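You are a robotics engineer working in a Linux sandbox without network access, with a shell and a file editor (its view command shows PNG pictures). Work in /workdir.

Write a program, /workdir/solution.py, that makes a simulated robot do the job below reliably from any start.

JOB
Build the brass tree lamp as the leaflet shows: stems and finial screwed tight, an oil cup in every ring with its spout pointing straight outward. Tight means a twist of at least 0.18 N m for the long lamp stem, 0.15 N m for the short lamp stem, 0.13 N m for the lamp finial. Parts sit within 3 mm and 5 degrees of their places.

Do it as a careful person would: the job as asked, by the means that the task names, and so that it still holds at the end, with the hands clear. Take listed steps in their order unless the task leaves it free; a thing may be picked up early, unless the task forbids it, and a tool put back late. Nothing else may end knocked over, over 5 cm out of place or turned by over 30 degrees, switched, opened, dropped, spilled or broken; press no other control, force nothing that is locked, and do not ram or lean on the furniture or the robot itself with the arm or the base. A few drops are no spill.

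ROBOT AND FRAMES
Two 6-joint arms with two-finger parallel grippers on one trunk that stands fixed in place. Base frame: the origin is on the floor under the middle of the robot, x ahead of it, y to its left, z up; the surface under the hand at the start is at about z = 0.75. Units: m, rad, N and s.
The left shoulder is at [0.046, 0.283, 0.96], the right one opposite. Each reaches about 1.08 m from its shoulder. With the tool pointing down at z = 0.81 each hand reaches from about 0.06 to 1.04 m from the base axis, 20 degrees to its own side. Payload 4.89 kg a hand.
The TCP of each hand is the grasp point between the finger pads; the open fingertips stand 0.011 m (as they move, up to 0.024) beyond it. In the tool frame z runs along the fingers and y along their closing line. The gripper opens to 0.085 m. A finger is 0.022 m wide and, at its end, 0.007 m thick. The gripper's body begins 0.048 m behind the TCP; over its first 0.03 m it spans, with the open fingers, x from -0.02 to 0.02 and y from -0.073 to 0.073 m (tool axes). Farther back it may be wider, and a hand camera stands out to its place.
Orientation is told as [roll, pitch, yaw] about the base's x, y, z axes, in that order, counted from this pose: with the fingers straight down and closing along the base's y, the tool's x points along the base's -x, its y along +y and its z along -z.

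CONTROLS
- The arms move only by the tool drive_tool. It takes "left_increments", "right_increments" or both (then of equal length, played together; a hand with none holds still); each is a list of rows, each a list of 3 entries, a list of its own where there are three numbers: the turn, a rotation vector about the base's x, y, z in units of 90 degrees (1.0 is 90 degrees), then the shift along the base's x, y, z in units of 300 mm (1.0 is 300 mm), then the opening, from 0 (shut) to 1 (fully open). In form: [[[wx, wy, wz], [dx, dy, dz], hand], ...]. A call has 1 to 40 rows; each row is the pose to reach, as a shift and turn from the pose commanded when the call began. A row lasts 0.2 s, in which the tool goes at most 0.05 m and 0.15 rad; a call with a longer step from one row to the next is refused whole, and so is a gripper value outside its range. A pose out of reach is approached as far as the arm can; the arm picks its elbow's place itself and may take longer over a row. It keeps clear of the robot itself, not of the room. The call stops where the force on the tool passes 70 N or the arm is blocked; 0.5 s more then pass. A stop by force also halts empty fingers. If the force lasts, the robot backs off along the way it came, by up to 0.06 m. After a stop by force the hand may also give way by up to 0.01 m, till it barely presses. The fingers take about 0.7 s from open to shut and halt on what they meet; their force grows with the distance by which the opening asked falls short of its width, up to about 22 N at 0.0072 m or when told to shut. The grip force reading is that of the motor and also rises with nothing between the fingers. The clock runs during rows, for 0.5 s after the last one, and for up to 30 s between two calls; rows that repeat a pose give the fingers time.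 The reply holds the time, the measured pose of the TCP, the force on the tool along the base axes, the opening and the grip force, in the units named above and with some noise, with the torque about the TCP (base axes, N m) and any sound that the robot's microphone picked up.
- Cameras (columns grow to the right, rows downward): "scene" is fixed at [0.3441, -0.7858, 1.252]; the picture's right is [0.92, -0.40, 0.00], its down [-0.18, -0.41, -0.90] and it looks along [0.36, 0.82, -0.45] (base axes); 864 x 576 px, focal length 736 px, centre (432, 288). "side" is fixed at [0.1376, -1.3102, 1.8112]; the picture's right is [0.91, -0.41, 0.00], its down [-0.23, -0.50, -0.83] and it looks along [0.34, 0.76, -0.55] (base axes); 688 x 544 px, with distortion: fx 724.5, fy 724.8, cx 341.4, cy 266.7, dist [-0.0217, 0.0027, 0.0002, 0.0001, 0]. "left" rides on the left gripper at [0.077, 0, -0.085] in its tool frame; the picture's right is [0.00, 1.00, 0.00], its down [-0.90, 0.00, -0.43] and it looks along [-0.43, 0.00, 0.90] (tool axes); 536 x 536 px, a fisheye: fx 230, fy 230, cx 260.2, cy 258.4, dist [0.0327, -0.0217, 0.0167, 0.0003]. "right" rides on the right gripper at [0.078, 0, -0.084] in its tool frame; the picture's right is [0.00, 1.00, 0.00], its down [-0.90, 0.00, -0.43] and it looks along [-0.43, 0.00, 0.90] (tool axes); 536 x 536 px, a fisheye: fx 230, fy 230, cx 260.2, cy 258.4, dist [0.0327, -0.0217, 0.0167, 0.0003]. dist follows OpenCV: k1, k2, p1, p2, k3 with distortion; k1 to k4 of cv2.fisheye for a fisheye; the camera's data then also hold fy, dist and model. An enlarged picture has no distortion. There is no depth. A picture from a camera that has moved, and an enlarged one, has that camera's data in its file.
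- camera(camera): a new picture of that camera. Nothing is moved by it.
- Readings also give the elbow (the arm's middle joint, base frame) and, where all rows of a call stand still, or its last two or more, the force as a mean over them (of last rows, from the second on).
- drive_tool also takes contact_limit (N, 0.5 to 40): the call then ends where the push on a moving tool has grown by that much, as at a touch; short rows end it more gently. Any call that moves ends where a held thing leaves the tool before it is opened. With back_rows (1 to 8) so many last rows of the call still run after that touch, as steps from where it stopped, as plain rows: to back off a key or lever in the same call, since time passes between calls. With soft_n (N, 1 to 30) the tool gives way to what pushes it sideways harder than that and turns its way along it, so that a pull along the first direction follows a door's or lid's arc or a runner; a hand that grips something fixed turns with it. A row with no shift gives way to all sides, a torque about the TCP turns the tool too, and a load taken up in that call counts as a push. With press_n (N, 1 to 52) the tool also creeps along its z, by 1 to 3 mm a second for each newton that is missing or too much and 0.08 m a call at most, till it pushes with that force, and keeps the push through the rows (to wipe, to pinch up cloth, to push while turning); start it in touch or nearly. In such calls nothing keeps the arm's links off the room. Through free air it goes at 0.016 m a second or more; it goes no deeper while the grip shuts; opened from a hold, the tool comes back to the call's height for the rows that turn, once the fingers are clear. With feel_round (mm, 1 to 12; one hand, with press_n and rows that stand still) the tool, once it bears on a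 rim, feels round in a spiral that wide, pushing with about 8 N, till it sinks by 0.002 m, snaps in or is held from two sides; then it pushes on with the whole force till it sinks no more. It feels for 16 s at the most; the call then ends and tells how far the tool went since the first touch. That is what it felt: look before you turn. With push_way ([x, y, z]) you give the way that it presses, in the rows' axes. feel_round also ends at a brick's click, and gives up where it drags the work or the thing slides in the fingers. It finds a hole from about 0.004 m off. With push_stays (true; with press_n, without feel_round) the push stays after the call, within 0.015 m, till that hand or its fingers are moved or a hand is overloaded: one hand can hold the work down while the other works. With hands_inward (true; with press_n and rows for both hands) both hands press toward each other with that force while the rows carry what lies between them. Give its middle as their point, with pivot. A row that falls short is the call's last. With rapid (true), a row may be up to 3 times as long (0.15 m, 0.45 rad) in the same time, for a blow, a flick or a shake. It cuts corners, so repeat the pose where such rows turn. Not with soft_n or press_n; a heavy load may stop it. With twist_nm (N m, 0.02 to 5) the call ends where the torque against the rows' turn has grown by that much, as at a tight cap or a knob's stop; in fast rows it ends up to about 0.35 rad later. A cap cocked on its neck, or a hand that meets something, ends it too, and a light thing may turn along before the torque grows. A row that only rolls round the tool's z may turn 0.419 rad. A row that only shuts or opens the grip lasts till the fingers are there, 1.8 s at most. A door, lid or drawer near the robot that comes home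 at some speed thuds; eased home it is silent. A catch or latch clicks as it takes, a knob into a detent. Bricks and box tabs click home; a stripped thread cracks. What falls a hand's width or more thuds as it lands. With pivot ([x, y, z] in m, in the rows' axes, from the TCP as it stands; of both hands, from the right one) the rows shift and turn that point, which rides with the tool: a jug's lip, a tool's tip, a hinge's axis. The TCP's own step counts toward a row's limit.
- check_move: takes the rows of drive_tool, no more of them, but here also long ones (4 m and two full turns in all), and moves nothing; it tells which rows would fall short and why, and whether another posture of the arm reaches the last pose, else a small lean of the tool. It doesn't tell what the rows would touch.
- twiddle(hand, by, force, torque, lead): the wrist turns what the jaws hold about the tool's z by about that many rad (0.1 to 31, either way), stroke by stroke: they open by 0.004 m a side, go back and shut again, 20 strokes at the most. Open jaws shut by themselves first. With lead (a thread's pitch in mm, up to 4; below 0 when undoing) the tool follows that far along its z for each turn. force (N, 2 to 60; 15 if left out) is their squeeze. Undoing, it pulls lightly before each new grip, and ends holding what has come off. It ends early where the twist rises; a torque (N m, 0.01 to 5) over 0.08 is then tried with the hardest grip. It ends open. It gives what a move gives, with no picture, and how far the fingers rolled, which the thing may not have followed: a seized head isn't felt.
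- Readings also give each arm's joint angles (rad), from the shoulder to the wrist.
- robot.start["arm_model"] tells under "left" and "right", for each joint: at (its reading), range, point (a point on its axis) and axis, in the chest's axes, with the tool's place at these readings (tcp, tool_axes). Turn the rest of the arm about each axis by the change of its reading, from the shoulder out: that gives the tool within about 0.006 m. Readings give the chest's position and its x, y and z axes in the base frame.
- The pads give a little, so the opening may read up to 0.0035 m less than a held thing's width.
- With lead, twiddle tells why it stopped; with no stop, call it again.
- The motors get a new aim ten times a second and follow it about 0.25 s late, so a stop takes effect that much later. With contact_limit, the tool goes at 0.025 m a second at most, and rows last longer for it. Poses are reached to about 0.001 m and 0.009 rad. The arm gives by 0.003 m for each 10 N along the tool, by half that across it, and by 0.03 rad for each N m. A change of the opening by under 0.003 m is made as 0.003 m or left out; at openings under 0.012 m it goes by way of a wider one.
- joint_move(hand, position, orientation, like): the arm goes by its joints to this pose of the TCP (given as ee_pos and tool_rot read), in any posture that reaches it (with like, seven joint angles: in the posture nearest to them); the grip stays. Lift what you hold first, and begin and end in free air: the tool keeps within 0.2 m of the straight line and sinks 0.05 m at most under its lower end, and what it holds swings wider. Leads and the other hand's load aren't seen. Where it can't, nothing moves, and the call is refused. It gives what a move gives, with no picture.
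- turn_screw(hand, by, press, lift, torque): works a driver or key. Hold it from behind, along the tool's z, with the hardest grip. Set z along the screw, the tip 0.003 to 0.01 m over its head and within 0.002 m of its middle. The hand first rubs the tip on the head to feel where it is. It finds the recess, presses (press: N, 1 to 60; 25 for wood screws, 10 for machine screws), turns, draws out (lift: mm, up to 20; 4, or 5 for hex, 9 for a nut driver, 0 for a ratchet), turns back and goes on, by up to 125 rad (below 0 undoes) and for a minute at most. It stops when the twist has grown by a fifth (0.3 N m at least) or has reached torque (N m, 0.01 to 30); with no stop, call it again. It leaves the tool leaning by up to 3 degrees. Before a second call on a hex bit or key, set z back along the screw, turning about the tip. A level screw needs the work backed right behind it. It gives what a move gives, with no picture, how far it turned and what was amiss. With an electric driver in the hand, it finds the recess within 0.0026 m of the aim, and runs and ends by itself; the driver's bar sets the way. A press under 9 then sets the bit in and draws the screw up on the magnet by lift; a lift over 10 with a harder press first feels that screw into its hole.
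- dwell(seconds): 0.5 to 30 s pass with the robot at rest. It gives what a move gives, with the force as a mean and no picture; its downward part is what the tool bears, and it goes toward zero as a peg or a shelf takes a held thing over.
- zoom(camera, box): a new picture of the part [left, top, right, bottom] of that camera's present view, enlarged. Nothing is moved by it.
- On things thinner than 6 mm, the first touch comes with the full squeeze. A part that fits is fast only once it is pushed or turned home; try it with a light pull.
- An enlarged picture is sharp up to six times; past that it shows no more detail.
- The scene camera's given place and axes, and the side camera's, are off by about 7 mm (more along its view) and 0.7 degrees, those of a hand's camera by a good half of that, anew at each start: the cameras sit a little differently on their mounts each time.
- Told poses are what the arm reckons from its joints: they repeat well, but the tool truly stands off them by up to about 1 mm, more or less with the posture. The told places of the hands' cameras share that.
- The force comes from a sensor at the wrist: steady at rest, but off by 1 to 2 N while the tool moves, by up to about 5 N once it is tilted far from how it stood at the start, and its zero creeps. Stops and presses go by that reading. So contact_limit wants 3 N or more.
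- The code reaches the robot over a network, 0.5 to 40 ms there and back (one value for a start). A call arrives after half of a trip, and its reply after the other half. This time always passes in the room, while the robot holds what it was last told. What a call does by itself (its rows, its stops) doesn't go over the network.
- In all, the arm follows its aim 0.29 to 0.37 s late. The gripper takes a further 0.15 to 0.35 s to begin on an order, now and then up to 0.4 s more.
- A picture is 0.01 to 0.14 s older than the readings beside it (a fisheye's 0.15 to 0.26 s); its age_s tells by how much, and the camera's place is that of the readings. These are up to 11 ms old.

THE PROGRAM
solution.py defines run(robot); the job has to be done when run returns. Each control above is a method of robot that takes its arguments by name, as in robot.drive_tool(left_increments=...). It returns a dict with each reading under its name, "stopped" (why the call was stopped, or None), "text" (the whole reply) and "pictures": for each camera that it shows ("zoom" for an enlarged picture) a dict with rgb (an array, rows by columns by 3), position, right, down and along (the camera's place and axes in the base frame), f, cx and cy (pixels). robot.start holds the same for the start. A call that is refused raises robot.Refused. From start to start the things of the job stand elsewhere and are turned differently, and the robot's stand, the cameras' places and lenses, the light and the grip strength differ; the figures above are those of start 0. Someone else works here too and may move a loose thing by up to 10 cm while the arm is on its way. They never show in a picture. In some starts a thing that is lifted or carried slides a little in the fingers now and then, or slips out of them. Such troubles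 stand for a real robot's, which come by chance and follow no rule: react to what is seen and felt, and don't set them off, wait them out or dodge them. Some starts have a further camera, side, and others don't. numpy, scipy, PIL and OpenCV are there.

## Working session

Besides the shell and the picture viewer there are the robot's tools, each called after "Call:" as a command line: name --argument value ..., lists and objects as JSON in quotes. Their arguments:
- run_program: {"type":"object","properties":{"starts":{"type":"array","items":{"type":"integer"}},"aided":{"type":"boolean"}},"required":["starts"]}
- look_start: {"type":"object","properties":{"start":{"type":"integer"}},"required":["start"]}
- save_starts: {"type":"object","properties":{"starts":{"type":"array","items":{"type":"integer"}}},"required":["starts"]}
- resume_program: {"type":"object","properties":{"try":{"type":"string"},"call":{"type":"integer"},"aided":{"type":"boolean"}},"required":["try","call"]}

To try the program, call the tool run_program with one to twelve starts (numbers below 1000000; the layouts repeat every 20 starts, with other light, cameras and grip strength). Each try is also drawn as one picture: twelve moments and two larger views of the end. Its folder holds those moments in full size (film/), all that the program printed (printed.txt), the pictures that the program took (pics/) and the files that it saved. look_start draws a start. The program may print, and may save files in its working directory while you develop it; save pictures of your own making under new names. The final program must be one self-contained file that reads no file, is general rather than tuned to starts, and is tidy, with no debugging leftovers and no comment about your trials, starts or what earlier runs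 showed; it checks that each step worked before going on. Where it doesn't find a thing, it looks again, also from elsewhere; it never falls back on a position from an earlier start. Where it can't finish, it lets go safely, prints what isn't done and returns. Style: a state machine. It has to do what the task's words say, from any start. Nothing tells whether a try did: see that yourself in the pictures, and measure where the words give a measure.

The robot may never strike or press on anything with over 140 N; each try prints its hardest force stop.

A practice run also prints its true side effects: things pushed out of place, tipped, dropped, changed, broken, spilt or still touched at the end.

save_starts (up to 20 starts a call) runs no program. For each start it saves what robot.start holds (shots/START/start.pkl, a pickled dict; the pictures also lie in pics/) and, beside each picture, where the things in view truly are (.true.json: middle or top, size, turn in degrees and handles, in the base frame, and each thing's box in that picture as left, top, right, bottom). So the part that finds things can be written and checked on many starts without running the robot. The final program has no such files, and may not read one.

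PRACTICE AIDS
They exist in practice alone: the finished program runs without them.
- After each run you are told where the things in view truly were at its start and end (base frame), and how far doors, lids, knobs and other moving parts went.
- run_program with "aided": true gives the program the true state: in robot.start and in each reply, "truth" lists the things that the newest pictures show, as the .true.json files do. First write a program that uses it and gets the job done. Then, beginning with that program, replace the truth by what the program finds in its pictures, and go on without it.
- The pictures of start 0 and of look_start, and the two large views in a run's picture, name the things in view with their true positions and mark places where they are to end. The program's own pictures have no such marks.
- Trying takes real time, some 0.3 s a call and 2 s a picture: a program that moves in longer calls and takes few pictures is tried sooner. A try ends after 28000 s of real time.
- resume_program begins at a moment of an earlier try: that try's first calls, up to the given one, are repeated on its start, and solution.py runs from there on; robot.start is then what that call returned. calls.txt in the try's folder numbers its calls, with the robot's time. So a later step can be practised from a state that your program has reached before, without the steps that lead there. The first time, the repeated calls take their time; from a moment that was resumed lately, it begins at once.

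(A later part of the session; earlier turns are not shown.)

```bash
cd /workdir && ls && wc -l src/*.py && cat build.sh && cat exp/devrun.py && cat src/60_job.py
```

```text
__pycache__
build.sh
exp
mont.py
pics
runs
shots
solution.py
src
start0
v
  100 src/00_head.py
   88 src/10_shape.py
  105 src/15_parts.py
  247 src/20_fit.py
   33 src/25_calibrate.py
  193 src/27_find.py
  224 src/30_hand.py
  198 src/40_bench.py
  204 src/45_plan.py
  113 src/50_look.py
  266 src/60_job.py
 1771 total
#!/bin/bash
# usage: build.sh [extra files appended for development]
cd /workdir
cat src/*.py "$@" > solution.py
if [ $# -gt 0 ]; then sed -i 's/^        self.nearness_maps, self.silhouettes = {}, {}$/&; self.raw = data["rgb"]/' solution.py; fi
python3 -m py_compile solution.py


# ---- development wrapper
import pickle, os, io, time, json, traceback
_G = globals()
_NAMED = {id(v): k for k, v in list(_G.items()) if isinstance(v, (type, Shape)) and not k.startswith('_') and getattr(v, '__module__', None) == __name__}
_SH = {s.name: s for s in PARTS}
class _P(pickle.Pickler):
    def persistent_id(s, o):
        if isinstance(o, _Spy): return ('robot', 0)
        if isinstance(o, Shape) and getattr(o, 'name', None) in _SH: return ('shape', o.name)
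        if id(o) in _NAMED and _G[_NAMED[id(o)]] is o: return ('g', _NAMED[id(o)])
    def reducer_override(s, o):
        if isinstance(o, Body): return Body, (o.shape, o.pose)
        if isinstance(o, Hand):
            d = dict(o.__dict__); d['reading'] = {k: v for k, v in o.reading.items() if k not in ('pictures', 'truth', 'text')}
            d['lens'] = dict(o.lens, rgb=np.zeros((o.lens['rgb'].shape[0], 1, 3), np.uint8))
            return object.__new__, (Hand,), d
        if isinstance(o, Picture):
            return _picture, (dict(rgb=o.raw, f=o.f, cx=o.centre[0] + .5, cy=o.centre[1] + .5), o.tool, o.tool.inv() @ o.camera, o.white_, o.opening_)
        if o is _picture: return NotImplemented
        return NotImplemented
def _picture(data, tool, mount, white, opening):
    P = Picture(data, tool, mount, white, [Body(Shape([box_loft(*b) for b in gripper_boxes(opening)[:8]], spacing=1.0), tool)])
    P.white_, P.opening_ = white, opening
    return P
_NAMED[id(_picture)] = '_picture'
class _U(pickle.Unpickler):
    robot = None
    def persistent_load(s, p):
        return s.robot if p[0] == 'robot' else _SH[p[1]] if p[0] == 'shape' else _G[p[1]]
def _dump(o, f):
    with open(f, 'wb') as h: _P(h).dump(o)
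def _load(f, robot=None):
    u = _U(open(f, 'rb')); u.robot = robot
    return u.load()
class _Spy:
    def __init__(s, robot):
        s.robot, s.start, s.Refused, s.n, s.t, s.last = robot, robot.start, robot.Refused, 0, 0, robot.start
    def __getattr__(s, name):
        def call(**kw):
            s.n += 1
            r = s.last = getattr(s.robot, name)(**kw)
            s.t = r.get('t', s.t)
            extra = [l for l in r.get('text', '').splitlines() if 'sound' in l.lower() or 'heard' in l.lower()]
            if extra: print(f'    #{s.n} SOUND', extra)
            if name == 'drive_tool':
                side = 'left' if 'left_increments' in kw else 'right'
                opts = {k: v for k, v in kw.items() if 'increments' not in k}
                if r['stopped'] or _VERBOSE:
                    print(f'    #{s.n} {side[0]} {len(kw[side + "_increments"])} rows {opts} -> {str(r["stopped"]).split("; the commanded")[0].replace("the force on the tool changed by as much as was asked", "touch")} F{np.round(r[side + "_contact_force"], 1)} T{np.round(r[side + "_torque"], 2)} op {r[side + "_opening"] * 1e3:.1f}')
            elif name not in ('zoom', 'dwell'):
                print(f'    #{s.n} {name} {kw} -> {r["stopped"]} |', ' '.join(l for l in r['text'].splitlines() if not l.startswith(('left_', 'right_', 'chest', 't:'))))
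            return r
        return call
_VERBOSE = False
_print = print
def print(*a, **k):
    with open('log.txt', 'a') as f: _print(*a, file=f)
_pics = []
_old_picture = Hand.picture
def _new_picture(self, *a):
    P = _old_picture(self, *a); P.white_, P.opening_ = self.white, self.opening
    _pics.append(P)
    return P
Hand.picture = _new_picture
_STATES = [k for k, v in vars(Job).items() if callable(v) and k not in ('__init__', 'run', 'goal', 'tool_at', 'let_go', 'centre_on_spindle') and v.__code__.co_argcount == 1]
def _wrap(name, fn):
    def state(self):
        spy = self.hands[0].robot
        _dump((self, name, spy.n), f'snap/{spy.n:04d}_{name}.pkl')
        m = self.move
        print(f'[{spy.n} t={spy.t:.0f} cpu={time.process_time():.0f}] {name}' + (f' {m.hand.side[0]} {m.body.shape.name} {m.body.middle.round(3)} -> {describe(m.step) if m.step else m.goal.p.round(3)}' if name == 'approach' else ''), flush=True)
        n = spy.n; _pics.clear()
        try: return fn(self)
        finally:
            if _pics: _dump(list(_pics), f'snap/{n:04d}_{name}.pics')
    state.__name__ = name
    return state
for _k in _STATES: setattr(Job, _k, _wrap(_k, getattr(Job, _k)))
_fh = fit_held
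def fit_held(picture, held, others):
    r = _fh(picture, held, others); T = picture.tool; pinch = Z * held.shape.hold.height
    print('    held: shift', (T.R.T @ (r.pose(pinch) - held.pose(pinch)) / MM).round(2), 'turn', (T.R.T @ rotvec(r.pose.R @ held.pose.R.T) / DEG).round(1), 'agr %.2f->%.2f like %.2f' % (agreement([picture], held, others), agreement([picture], r, others), likeness([picture], r, others)))
    return r
_lf = Lamp.fitted
def _fitted(self, pictures, others):
    r = _lf(self, pictures, others)
    fr = [b for s, b in r.items() if s.shape is not CUP]
    print('    lamp: shift', ((r.foot.pose.p - self.foot.pose.p) / MM).round(2), 'yaws', np.round([b.pose.yaw / DEG for b in fr if b.shape in TIERS], 1), 'agr', np.round([agreement(pictures, b, [o for o in r.values() if o is not b] + others) for b in fr], 2))
    return r
Lamp.fitted = _fitted
_fr = fit_resting
def fit_resting(pictures, body, others, reach=3 * MM):
    r = _fr(pictures, body, others, reach)
    if reach > 5 * MM: print('    close: shift', ((r.middle - body.middle) / MM).round(2), 'turn %.1f agr %.2f like %.2f' % (rotvec(r.pose.R @ body.pose.R.T)[2] / DEG, agreement(pictures, r, others), likeness(pictures, r, others)))
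    return r
_fs = fit_seated
def fit_seated(pictures, body, others):
    r = _fs(pictures, body, others)
    print('    seated', body.shape.name, 'off', ((r.pose.p - body.pose.p) / MM).round(2), 'tilt %.1f turn %.1f agr %.2f' % (r.pose.tilt / DEG, wrap(r.pose.yaw - body.pose.yaw) / DEG, agreement(pictures, r, others)))
    return r
_ft = Hand.feel_to
def _feel(self, *legs, **k):
    r = _ft(self, *legs, **k)
    print('      felt', r, 'off goal', ((self.pose.p - legs[-1][0].p) / MM).round(2))
    return r
Hand.feel_to = _feel
np.set_printoptions(precision=3, suppress=True, linewidth=200)
def run(robot):
    os.makedirs('snap', exist_ok=True)
    spy = _Spy(robot)
    if robot.start['t'] > 1:
        job, name, spy.n = _load(open('/workdir/exp/resume.txt').read().strip(), spy)
        for h in job.hands: h.reading = robot.start
        fresh = Job.__new__(Job); _si = Station.__init__; Station.__init__ = lambda *a: None; Job.__init__(fresh, None); Station.__init__ = _si
        for o, f in ((job, fresh), (job.bench, Bench(0))):
            for k, v in vars(f).items(): vars(o).setdefault(k, v)
    else:
        job, name = Job(spy), 'look_round'
    if os.path.exists('/workdir/exp/hook.py'): exec(open('/workdir/exp/hook.py').read(), dict(_G, job=job, spy=spy, _G=_G))
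    job.run(getattr(job, name))
    if not vars(job).keys() & set(_STATES): _dump((job, 'end', spy.n), 'snap/end.pkl')


# ---------------------------------------------------------------- the job

class Job(Station):
    """The state machine. Each state does one thing, checks it, and returns the next state."""
    MOST_TROUBLES, MOST_MOVES = 20, 80
    SPARE_TWIST = 0.05

    def __init__(self, robot):
        super().__init__(robot)
        self.move = self.last_seen = None
        self.troubles = self.moves = self.tries = 0
        self.lost, self.inspected = collections.Counter(), False

    def run(self, state):
        while state:
            try:
                state = state()
            except Trouble as trouble:
                print(f'{state.__name__}: {trouble}')
                self.troubles += 1
                state = self.recover if self.troubles < self.MOST_TROUBLES + 5 else None

    def look_round(self):
        """Finds the leaflet, the mat and the foot in wide views from high up."""
        bench, pictures = self.bench, []
        bench.unseen = 0.28
        for hand in self.hands:
            self.travel(hand, Pose(DOWN, (0.74, math.copysign(0.12, hand.arm.base[1]), 1.12)).turned(-0.3 * Y))
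            pictures.append(hand.picture(np.array([0.76, 0, bench.level]), 0.3))
        corners = (0.4, -0.65), (1.15, 0.65)
        bench.leaflet = find_leaflet(Plan(pictures, *corners, bench.level))
        plan = Plan(pictures, *corners, bench.level, [bench.leaflet])
        bench.mat = find_mat(plan)
        for foot in plan.candidates(FOOT, FOOT.rests[0], 1):
            bench.lamp[FOOT_STEP], bench.unseen = foot, 0.115
            return self.survey
        raise Trouble('the lamp foot was not seen')

    def survey(self):
        """Calibrates each hand's camera on the foot and finds the parts."""
        bench, pictures = self.bench, []
        for hand in self.hands[::-1]:
            known = bench.lamp.foot
            hand.mount, foot = calibrate(self.look_around(hand, known.pose(Z * 0.04), 0.09, CALIBRATION_VIEWS), known)
            if pictures and np.linalg.norm(known.pose.p - foot.pose.p) < 4 * MM:
                hand.offset = hand.offset + known.pose.p - foot.pose.p
            else:
                bench.lamp[FOOT_STEP], bench.level = foot, foot.pose.p[2]
            for point in self.lookouts(hand):
                pictures += self.look_down(hand, point, 0.39, 0.21)
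        bench.leaflet = fit_leaflet(pictures, upright((*bench.leaflet.pose.p[:2], bench.level), bench.leaflet.pose.yaw))
        bench.mat = find_mat(self.plan_of(pictures, bench.fixtures()))
        self.take_stock(pictures)
        self.note_bare_places(pictures)
        bench.unseen = 0.0
        return self.choose

    def choose(self):
        """Plans the next move."""
        bench, self.tries = self.bench, 0
        if self.troubles >= self.MOST_TROUBLES or self.moves >= self.MOST_MOVES:
            return self.finish
        if bench.missing() - self.lost:
            return self.search
        for step in (step for step in STEPS if step not in bench.lamp):
            if any(body.shape is step.shape for body in bench.loose):
                self.move, self.moves = Planner(bench, self.hands).next_move(step), self.moves + 1
                return self.approach
            if step.shape is not CUP:
                break
        return self.finish if self.inspected else self.inspect

    def search(self):
        """Looks for missing parts, first where one was last seen."""
        bench, pictures = self.bench, []
        points = [point for hand in self.hands for point in self.lookouts(hand)]
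        if self.last_seen is not None:
            points.sort(key=lambda point: np.linalg.norm(point - self.last_seen))
            points.insert(0, np.array([*self.last_seen[:2], bench.level]))
        for point in points:
            pictures += self.look_down(self.nearest_hand(point), point, 0.33, 0.2)
            self.take_stock(pictures[-3:])
            if not bench.missing() - self.lost:
                return self.choose
        self.lost = bench.missing()
        raise Trouble('not found: ' + ', '.join(shape.name for shape in self.lost))

    def approach(self):
        """Goes over the part and looks at it closely."""
        hand, body, grip = self.move[:3]
        hand.asked, self.inspected = grip.opening, False
        self.travel(hand, above(body.pose @ grip.tool))
        pictures, others = [hand.picture(body.middle, body.shape.radius + 15 * MM)], self.bench.others(body)
        seen, self.last_seen = fit_resting(pictures, body, others, 8 * MM), body.middle
        if merit(pictures, seen, others) < 0.55:
            self.bench.replace(body)
            return self.search
        self.move = self.move._replace(body=self.bench.replace(body, seen))
        turn = np.linalg.norm(rotvec(seen.pose.R @ body.pose.R.T))
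        return self.grasp if np.linalg.norm(seen.middle - body.middle) < 4 * MM and turn < 8 * DEG else self.choose

    def grasp(self):
        """Goes down, closes on the part and lifts it."""
        hand, body, grip = self.move[:3]
        tool, hold = body.pose @ grip.tool, body.shape.hold
        self.bench.failed_grips.append(tool)
        if hand.feel_to((above(tool, HOVER - 5 * MM), 2 * MM), (above(tool, 10 * MM), 5 * MM), (tool, 2.5 * MM)):
            raise Trouble(f'the fingers touched something on their way to the {body.shape.name}')
        hand.set_opening(0)
        if abs(hand.opening + 1 * MM - hold.width) > 3 * MM:
            raise Trouble(f'the fingers did not close on the {body.shape.name}')
        inside = hand.pose.inv() @ body.pose
        hand.load = body.at(inside.shifted(-Y * inside(Z * hold.height)[1]))
        self.bench.replace(body)
        self.bench.failed_grips.pop()
        hand.move(above(hand.pose), step=0.02)
        return self.carry

    def goal(self):
        """Where the part is to go."""
        _, _, _, goal, step = self.move
        if step is None:
            return goal
        if step.shape in SPINDLES:
            return upright(self.bench.lamp.place(step).p, goal.yaw)
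        return min(self.bench.lamp.places(step), key=lambda place: abs(wrap(place.yaw - goal.yaw)))

    def tool_at(self, height):
        """The tool's pose that has the held part so high above its goal."""
        return above(self.goal() @ self.move.hand.load.pose.inv(), height)

    def carry(self):
        """Takes the part over its goal."""
        self.travel(self.move.hand, self.tool_at(45 * MM))
        return self.aim

    def aim(self):
        """Sees how the part sits in the fingers and where the lamp stands."""
        hand, step, others = self.move.hand, self.move.step, self.bench.others()
        if not hand.gripping:
            raise Trouble('the part has left the fingers')
        picture = hand.picture((hand.held.middle + self.goal().p) / 2, max(hand.load.shape.radius + 0.03, 0.08))
        held = fit_held(picture, hand.held, others)
        if agreement([picture], held, others) < 0.35:
            raise Trouble(f'the {held.shape.name} was not seen in the fingers')
        hand.load = held.at(picture.tool.inv() @ held.pose)
        if step:
            self.check_lamp([picture], [held])
        if step and step.shape in SPINDLES and hand.load.pose.tilt < math.pi - 2.5 * DEG:
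            raise Trouble(f'the {held.shape.name} is askew in the fingers')
        return self.lower if np.linalg.norm(self.tool_at(45 * MM).p - hand.pose.p) < 15 * MM else self.carry

    def lower(self):
        """Lowers the part till it rests at its goal, or a spindle on the start of the thread."""
        hand, step = self.move.hand, self.move.step
        if step is None or step.shape is CUP:
            entry = (RING_HEIGHT - RING_FLOOR) * bool(step)
        else:
            entry = (self.bench.lamp.stud_top(step.level) - self.goal().p)[2]
        hand.settle(self.tool_at(entry + 10 * MM))
        hand.feel_to((self.tool_at(entry + 4 * MM), 3 * MM), (self.tool_at(-1.5 * MM), 1.2 * MM))
        short, threaded = (hand.held.pose.p - self.goal().p)[2], step and step.shape in SPINDLES
        if hand.gripping and short < (entry if threaded else 5 * MM) - 2.5 * MM:
            return self.screw if threaded else self.release
        hand.move(self.tool_at(45 * MM), step=0.02)
        self.tries += 1
        if self.tries >= 3:
            raise Trouble(f'the {hand.load.shape.name} does not go down')
        return self.aim

    def let_go(self):
        hand, body, _, _, step = self.move
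        if step:
            self.bench.lamp[step] = body.at(self.goal())
        else:
            self.bench.replace(None, body.at(self.goal()))
        hand.load = None

    def centre_on_spindle(self):
        """Sets the open fingers squarely round the spindle that is on the lamp."""
        hand, _, grip, _, step = self.move
        hand.asked = grip.opening
        hand.settle(hand.arm.posed(self.bench.lamp.place(step)(grip.tool.p), -Z, hand.arm.roll(hand.pose)))

    def screw(self):
        """Runs the spindle down its thread, with a grip so light that it slips before the lamp would turn."""
        hand, spindle = self.move.hand, self.move.step.shape
        self.let_go()
        for _ in range(5):
            stopped = hand.call('twiddle', hand=hand.side, by=31, force=6, lead=spindle.pitch)
            self.centre_on_spindle()
            if stopped:
                return self.tighten
        raise Trouble(f'the {spindle.name} does not come to its seat')

    def tighten(self):
        """Turns the spindle on in small steps, till the wrist steadily reads more than the twist asked for."""
        hand, spindle = self.move.hand, self.move.step.shape
        hand.wait(1.0)
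        zero, twists = hand.read('torque')[2], [0.0]
        hand.set_opening(0)
        while min(twists[-2:]) < spindle.twist + self.SPARE_TWIST and len(twists) < 35:
            hand.follow([hand.pose.turned(-Z * 0.015)] * 3)
            twists.append(hand.read('torque')[2] - zero)
        print('twists', np.round(twists, 2))
        if min(twists[-2:]) >= spindle.twist + self.SPARE_TWIST:
            return self.release
        self.tries += 1
        if self.tries >= 5:
            raise Trouble(f'the {spindle.name} does not come tight')
        return self.screw

    def release(self):
        """Lets go and lifts the hand clear."""
        hand = self.move.hand
        hand.set_opening(self.move.grip.opening)
        self.let_go()
        self.rise(hand)
        return self.check if self.move.step else self.choose

    def check(self):
        """Sees that the part sits on the lamp as it should."""
        hand, step = self.move.hand, self.move.step
        placed = self.bench.lamp[step]
        self.last_seen = placed.middle
        pictures = [hand.picture(placed.pose.p, 0.07 if step.shape is CUP else TIERS[step.level].radius + 0.02)]
        if step.shape in SPINDLES:
            pictures += self.look_around(hand, placed.pose.p, 0.12, SIDE_VIEWS)
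        self.check_lamp(pictures)
        if step.shape in TIERS or self.check_part(pictures, step):
            return self.choose
        raise Trouble(f'{describe(step)} does not sit as it should')

    def inspect(self):
        """Looks the whole lamp over from all round."""
        self.inspected = True
        return self.choose

    def recover(self):
        """Frees the hands, so that the job can go on from what is on the table."""
        for hand in self.hands:
            if hand.load and not hand.gripping:
                hand.load, self.last_seen = None, hand.pose.p
            if hand.asked == 0 and not hand.load:
                hand.set_opening(hand.opening + 12 * MM)
            if self.room(hand).gap(hand.pose) < 8 * MM:
                self.rise(hand)
            if hand.load:
                self.move, self.tries = Planner(self.bench, self.hands).putting_down(hand), 0
                return self.carry
        return self.look_round if self.bench.unseen and self.troubles < self.MOST_TROUBLES else self.choose

    def finish(self):
        """Takes the hands clear and tells what isn't done."""
        for hand in self.hands:
            self.park(hand)
        undone = [describe(step) for step in STEPS if step not in self.bench.lamp]
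        print('Not done: ' + ', '.join(undone) if undone else 'The lamp is built.')
        return None


def run(robot):
    job = Job(robot)
    job.run(job.look_round)
```

```bash
cd /workdir && cat src/00_head.py src/10_shape.py src/15_parts.py
```

```text
"""Builds the brass tree lamp in the leaflet's order.

The parts are found by fitting their known shapes to the hand cameras' pictures.
run() steps through a state machine; each state checks its own result.
"""
import collections
import copy
import functools
import itertools
import math

import cv2
import numpy as np
from scipy.optimize import least_squares
from scipy.spatial import cKDTree
from scipy.spatial.transform import Rotation

MM = 1e-3
DEG = math.pi / 180
X, Y, Z = np.eye(3)


class Trouble(Exception):
    """A step didn't work; the state machine decides how to go on."""


# ---------------------------------------------------------------- geometry

def rot(vector):
    return Rotation.from_rotvec(vector).as_matrix()


def rotvec(matrix):
    return Rotation.from_matrix(matrix).as_rotvec()


def unit(v):
    return v / (np.linalg.norm(v, axis=-1, keepdims=True) + 1e-15)


def wrap(angle, period=2 * math.pi):
    return (angle + period / 2) % period - period / 2


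def heading(angle):
    return np.array([math.cos(angle), math.sin(angle), 0.0])


def bearing(v):
    return math.atan2(v[1], v[0])


def angle_between(a, b):
    return math.atan2(np.linalg.norm(np.cross(a, b)), a @ b)


def swing(a, b):
    """The smallest rotation that takes the direction a to b."""
    return rot(unit(np.cross(a, b)) * angle_between(a, b))


class Pose:
    """A rigid placement: rotation R and position p."""

    def __init__(self, R=np.eye(3), p=(0, 0, 0)):
        self.R, self.p = np.array(R, float), np.array(p, float)

    def __matmul__(self, other):
        return Pose(self.R @ other.R, self.R @ other.p + self.p)

    def __call__(self, points):
        return np.asarray(points) @ self.R.T + self.p

    def inv(self):
        return Pose(self.R.T, -self.R.T @ self.p)

    def shifted(self, step):
        return Pose(self.R, self.p + step)

    def turned(self, vector, about=None):
        about = self.p if about is None else about
        turn = rot(vector)
        return Pose(turn @ self.R, about + turn @ (self.p - about))

    @property
    def axis(self):
        return self.R[:, 2]

    @property
    def yaw(self):
        return bearing(self.R[:, 0])

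    @property
    def tilt(self):
        return angle_between(self.axis, Z)


def upright(p, yaw=0.0):
    return Pose(rot(Z * yaw), p)


# ---------------------------------------------------------------- shapes

def lathe(profile, sides=36, at=(0, 0)):
    """Rings of points of a turned body; the profile is (radius, height) in mm, bottom first."""
    r, z = np.array(profile, float).T
    a = np.arange(sides) * 2 * math.pi / sides
    return np.stack([at[0] + np.outer(r, np.cos(a)), at[1] + np.outer(r, np.sin(a)),
                     np.outer(z, np.ones(sides))], -1) * MM


def prism(outline, bottom, top):
    """Rings of points of a flat piece with this anticlockwise outline, in mm.

    The outline runs out along one side and back along the other, with as many points on each.
    """
    outline = np.array(outline, float)
    spine = 0.49 * (outline + outline[::-1]) + 0.02 * outline.mean(0)
    layers = ((spine, bottom), (outline, bottom), (outline, top), (spine, top))
    return np.array([np.column_stack([xy, np.full(len(xy), z)]) for xy, z in layers]) * MM


class Shape:
    """A mesh made of lofts, with points along its edges to be matched against pictures."""

    def __init__(self, lofts, crease=42 * DEG, spacing=1.2 * MM):
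        self.spacing = spacing
        ends, normals, triangles, first = [], [], [], 0
        for loft in lofts:
            index = first + np.arange(loft.shape[0] * loft.shape[1]).reshape(loft.shape[:2])
            first += index.size
            beside, after = np.roll(index, -1, 1), np.roll(loft, -1, 1)
            normal = unit(np.cross(after[1:] - loft[:-1], loft[1:] - after[:-1]) / MM ** 2)
            ends += [np.stack([index[1:-1], beside[1:-1]], -1), np.stack([index[:-1], index[1:]], -1)]
            normals += [np.stack([normal[:-1], normal[1:]], 2), np.stack([np.roll(normal, 1, 1), normal], 2)]
            triangles += [np.stack([index[:-1], beside[:-1], beside[1:]], -1),
                          np.stack([index[:-1], beside[1:], index[1:]], -1)]
        self.vertices = np.concatenate([loft.reshape(-1, 3) for loft in lofts])
        self.triangles = np.concatenate([t.reshape(-1, 3) for t in triangles])
        ends = np.concatenate([e.reshape(-1, 2) for e in ends])
        normals = np.concatenate([n.reshape(-1, 2, 3) for n in normals])
        run = self.vertices[ends[:, 1]] - self.vertices[ends[:, 0]]
        length = np.linalg.norm(run, axis=1)
        real = (length > 0.05 * MM) & (np.linalg.norm(normals, axis=2).min(1) > 0.5)
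        count = np.where(real, np.maximum(1, np.round(length / spacing)), 0).astype(int)
        edge = np.repeat(np.arange(len(ends)), count)
        self.ends = ends[edge]
        self.along = (np.arange(len(edge)) - (np.cumsum(count) - count)[edge] + 0.5) / count[edge]
        self.points = self.vertices[self.ends[:, 0]] + run[edge] * self.along[:, None]
        self.tangents, self.normals = unit(run[edge]), normals[edge]
        self.sharp = (self.normals[:, 0] * self.normals[:, 1]).sum(1) < math.cos(crease)
        self.middle = (self.vertices.min(0) + self.vertices.max(0)) / 2
        self.radius = np.linalg.norm(self.vertices - self.middle, axis=1).max()

    def skin(self):
        """Points spread evenly over the surface."""
        corners, cell = self.vertices[self.triangles], 2 * self.spacing
        area = np.linalg.norm(np.cross(corners[:, 1] - corners[:, 0], corners[:, 2] - corners[:, 0]), axis=1) / 2
        random = np.random.default_rng(0)
        chosen = random.choice(len(area), int(6 * area.sum() / cell ** 2), p=area / area.sum())
        inner = np.einsum('nk,nkj->nj', random.dirichlet([1, 1, 1], len(chosen)), corners[chosen])
        points = np.concatenate([self.points[self.sharp], inner])
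        return points[np.unique(np.floor(points / cell), axis=0, return_index=True)[1]]

    def edges_facing(self, eye):
        """Indices of the creases and outline points that face an eye at this place."""
        front = np.einsum('nkj,nj->nk', self.normals, eye - self.points) > 0
        return np.flatnonzero((front[:, 0] != front[:, 1]) | (self.sharp & front[:, 0]))


class Body:
    """A shape at a pose."""

    def __init__(self, shape, pose):
        self.shape, self.pose = shape, pose

    @property
    def middle(self):
        return self.pose(self.shape.middle)

    def skin(self):
        return self.pose(self.shape.skin)

    def at(self, pose):
        return Body(self.shape, pose)


# ---------------------------------------------------------------- the lamp's parts (profiles in mm)

HUB_HEIGHT, HUB_RADIUS = 16 * MM, 15 * MM
RING_FLOOR, RING_HEIGHT = 3 * MM, 9.6 * MM
CUP_HEIGHT, CUP_RADIUS = 25.5 * MM, 20.5 * MM
STEM_RADIUS = 14 * MM


Rest = collections.namedtuple('Rest', 'pose height period')
Rest.__doc__ = 'A way to lie on the table: the pose, the height of the widest section, the turn that repeats it.'
Hold = collections.namedtuple('Hold', 'height width depth')
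Hold.__doc__ = 'Where the fingers close: the height on the axis, the width there, how far the pads reach past it.'


class Foot(Shape):
    name = 'lamp foot'
    shoulder, height = 75 * MM, 102 * MM
    hold = Hold(54 * MM, 38 * MM, 6 * MM)

    def __init__(self):
        super().__init__([lathe([
            (0, 0), (72, 0), (72, 5), (70.5, 6.7), (66, 7.8), (62.5, 14), (45, 24.3), (27.6, 32), (16.3, 37.5),
            (12, 46), (19, 53.9), (12, 62.3), (12, 69.9), (18, 69.9), (18, 75), (4.8, 75), (4.8, 100.5),
            (4, 102), (0, 102)], 72)])
        self.rests = [Rest(Pose(), 8 * MM, 0)]


class Tier(Shape):
    """A hub with arms that end in rings; the first arm lies along x. turn is its angle in the leaflet."""
    height, hold = HUB_HEIGHT, Hold(11 * MM, 2 * HUB_RADIUS, 4.5 * MM)

    def __init__(self, name, arms, reach, bore, waist, turn):
        self.name, self.arms, self.reach, self.turn = name, arms, reach * MM, turn * DEG
        self.period = 2 * math.pi / arms
        ring = lathe([(0, 0), (15.1, 0), (15.1, 9.6), (13.1, 9.6), (11.5, 8.1), (11.5, 3), (0, 3)], 24, (reach, 0))
        side = [(14, 5.5), (waist, 3.2), (waist + 3.9, 7.3), (reach - 14.4, 4)]
        arm = prism([(x, -y) for x, y in side] + side[::-1], 0, 4.3)
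        hub = lathe([(bore, 8), (bore, 0), (15, 0), (15, 16), (bore, 16), (bore, 8)], 48)
        super().__init__([hub] + [piece @ rot(Z * k * self.period).T for k in range(arms) for piece in (ring, arm)])
        self.rests = [Rest(Pose(), 5 * MM, self.period), Rest(Pose(rot(X * math.pi), Z * HUB_HEIGHT), 12 * MM, self.period)]

    def seat(self, ring):
        """Where a cup sits in this ring, its spout (x) pointing outward."""
        return upright(self.reach * heading(ring * self.period) + RING_FLOOR * Z, ring * self.period)


class Spindle(Shape):
    """A stem or the finial: bored and tapped below, with a plain band for the fingers."""

    def __init__(self, name, bore, pitch, twist, band, profile):
        self.name, self.pitch, self.twist = name, pitch, twist
        self.band_radius, self.band_bottom, self.shoulder = np.array(band) * MM
        self.height = profile[-1][1] * MM
        self.hold = Hold((self.band_bottom + self.shoulder) / 2, 2 * self.band_radius, 9 * MM)
        collar = [(0, 13), (bore, 13), (bore, 0), (14, 0), (14, 5.4), (10.9, 9.4), (10, 13.3)]
        super().__init__([lathe(collar + profile)], crease=62 * DEG)
        sag = (STEM_RADIUS - self.band_radius) / self.band_bottom
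        lying = Pose(rot(Y * (math.pi / 2 + sag)), (-self.height / 2, 0, STEM_RADIUS))
        self.rests = [Rest(Pose(), self.shoulder - 5 * MM, 0), Rest(lying, STEM_RADIUS, 2 * math.pi)]


class Cup(Shape):
    name, height, hold = 'oil cup', CUP_HEIGHT, Hold(21 * MM, 2 * CUP_RADIUS, 7 * MM)

    def __init__(self):
        loft = lathe([(0, 0), (10.4, 0), (10.4, 7.2), (13.5, 8.8), (20.25, 17.1), (20.5, 25.5), (18.9, 25.5),
                      (17, 17.7), (9, 11), (0, 10)], 48)
        spout = np.exp(-(wrap(np.arange(48) * math.pi / 24) / 0.302) ** 2)
        loft[..., :2] *= (1 + 0.422 * np.outer([0, 0, 0, 0, 0.38, 1, 1, 0.38, 0, 0], spout))[..., None]
        super().__init__([loft], crease=60 * DEG)
        self.rests = [Rest(Pose(), 22 * MM, 2 * math.pi), Rest(Pose(rot(X * math.pi), Z * CUP_HEIGHT), 6 * MM, 2 * math.pi)]


FOOT, CUP = Foot(), Cup()
TIERS = [Tier('large lamp tier', 6, 88, 5.38, 43.2, 0),
         Tier('medium lamp tier', 4, 64, 4.38, 31, 45),
         Tier('small lamp tier', 3, 46, 3.38, 23.2, 0)]
SPINDLES = [
    Spindle('long lamp stem', 5.2, 1.5, 0.18, (14, 55.3, 70.7), [
        (8, 13.3), (8, 17.3), (12.5, 22.2), (8, 27.1), (8, 39.3), (12.5, 44.3), (8, 49.3), (8, 51.3), (14, 55.3),
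        (14, 70.7), (3.8, 70.7), (3.8, 96.2), (2.9, 97.2), (0, 97.2)]),
    Spindle('short lamp stem', 4.1, 1.25, 0.15, (14, 37.6, 52.8), [
        (8, 13.3), (8, 17.6), (12.5, 22.6), (8, 27.6), (8, 33.3), (14, 37.6), (14, 52.8), (2.8, 52.8), (2.8, 78.5),
        (2, 79.4), (0, 79.4)]),
    Spindle('lamp finial', 3.1, 1.0, 0.13, (13, 32.1, 46.1), [
        (7, 13.3), (7, 20.3), (11, 23.2), (7, 26.4), (13, 32.1), (13, 46.1), (8.2, 54.8), (3.1, 62.1), (0.8, 72),
        (0, 72)])]

PARTS = collections.Counter({FOOT: 1, CUP: sum(tier.arms for tier in TIERS), **dict.fromkeys(TIERS + SPINDLES, 1)})

LEAFLET_SIZE, LEAFLET_LEAN = np.array([420, 297]), 30 * DEG
LEAFLET_TOP = LEAFLET_SIZE[1] * np.array([math.sin(LEAFLET_LEAN), math.cos(LEAFLET_LEAN)])


def across_leaflet(outline, margin=0):
    """A body as wide as the leaflet with this side view (x, z); the origin is the middle of its lower edge."""
    out, back = (np.linspace(a, b, 9) for a, b in (outline[:2], outline[2:]))
    rings = prism(np.concatenate([out, back]), -LEAFLET_SIZE[0] / 2 - margin, LEAFLET_SIZE[0] / 2 + margin)
    loft = np.concatenate([rings[:1], np.linspace(rings[1], rings[2], 11), rings[3:]])
    return Shape([loft @ rot(X * math.pi / 2).T], spacing=3 * MM)


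LEAFLET = across_leaflet([(2, 0), LEAFLET_TOP + (2, 0), LEAFLET_TOP, (0, 0)])
LEAFLET_WITH_STAND = across_leaflet([(LEAFLET_TOP[0] + 10, 0), LEAFLET_TOP + (10, 0), LEAFLET_TOP, (0, 0)], 4)
```

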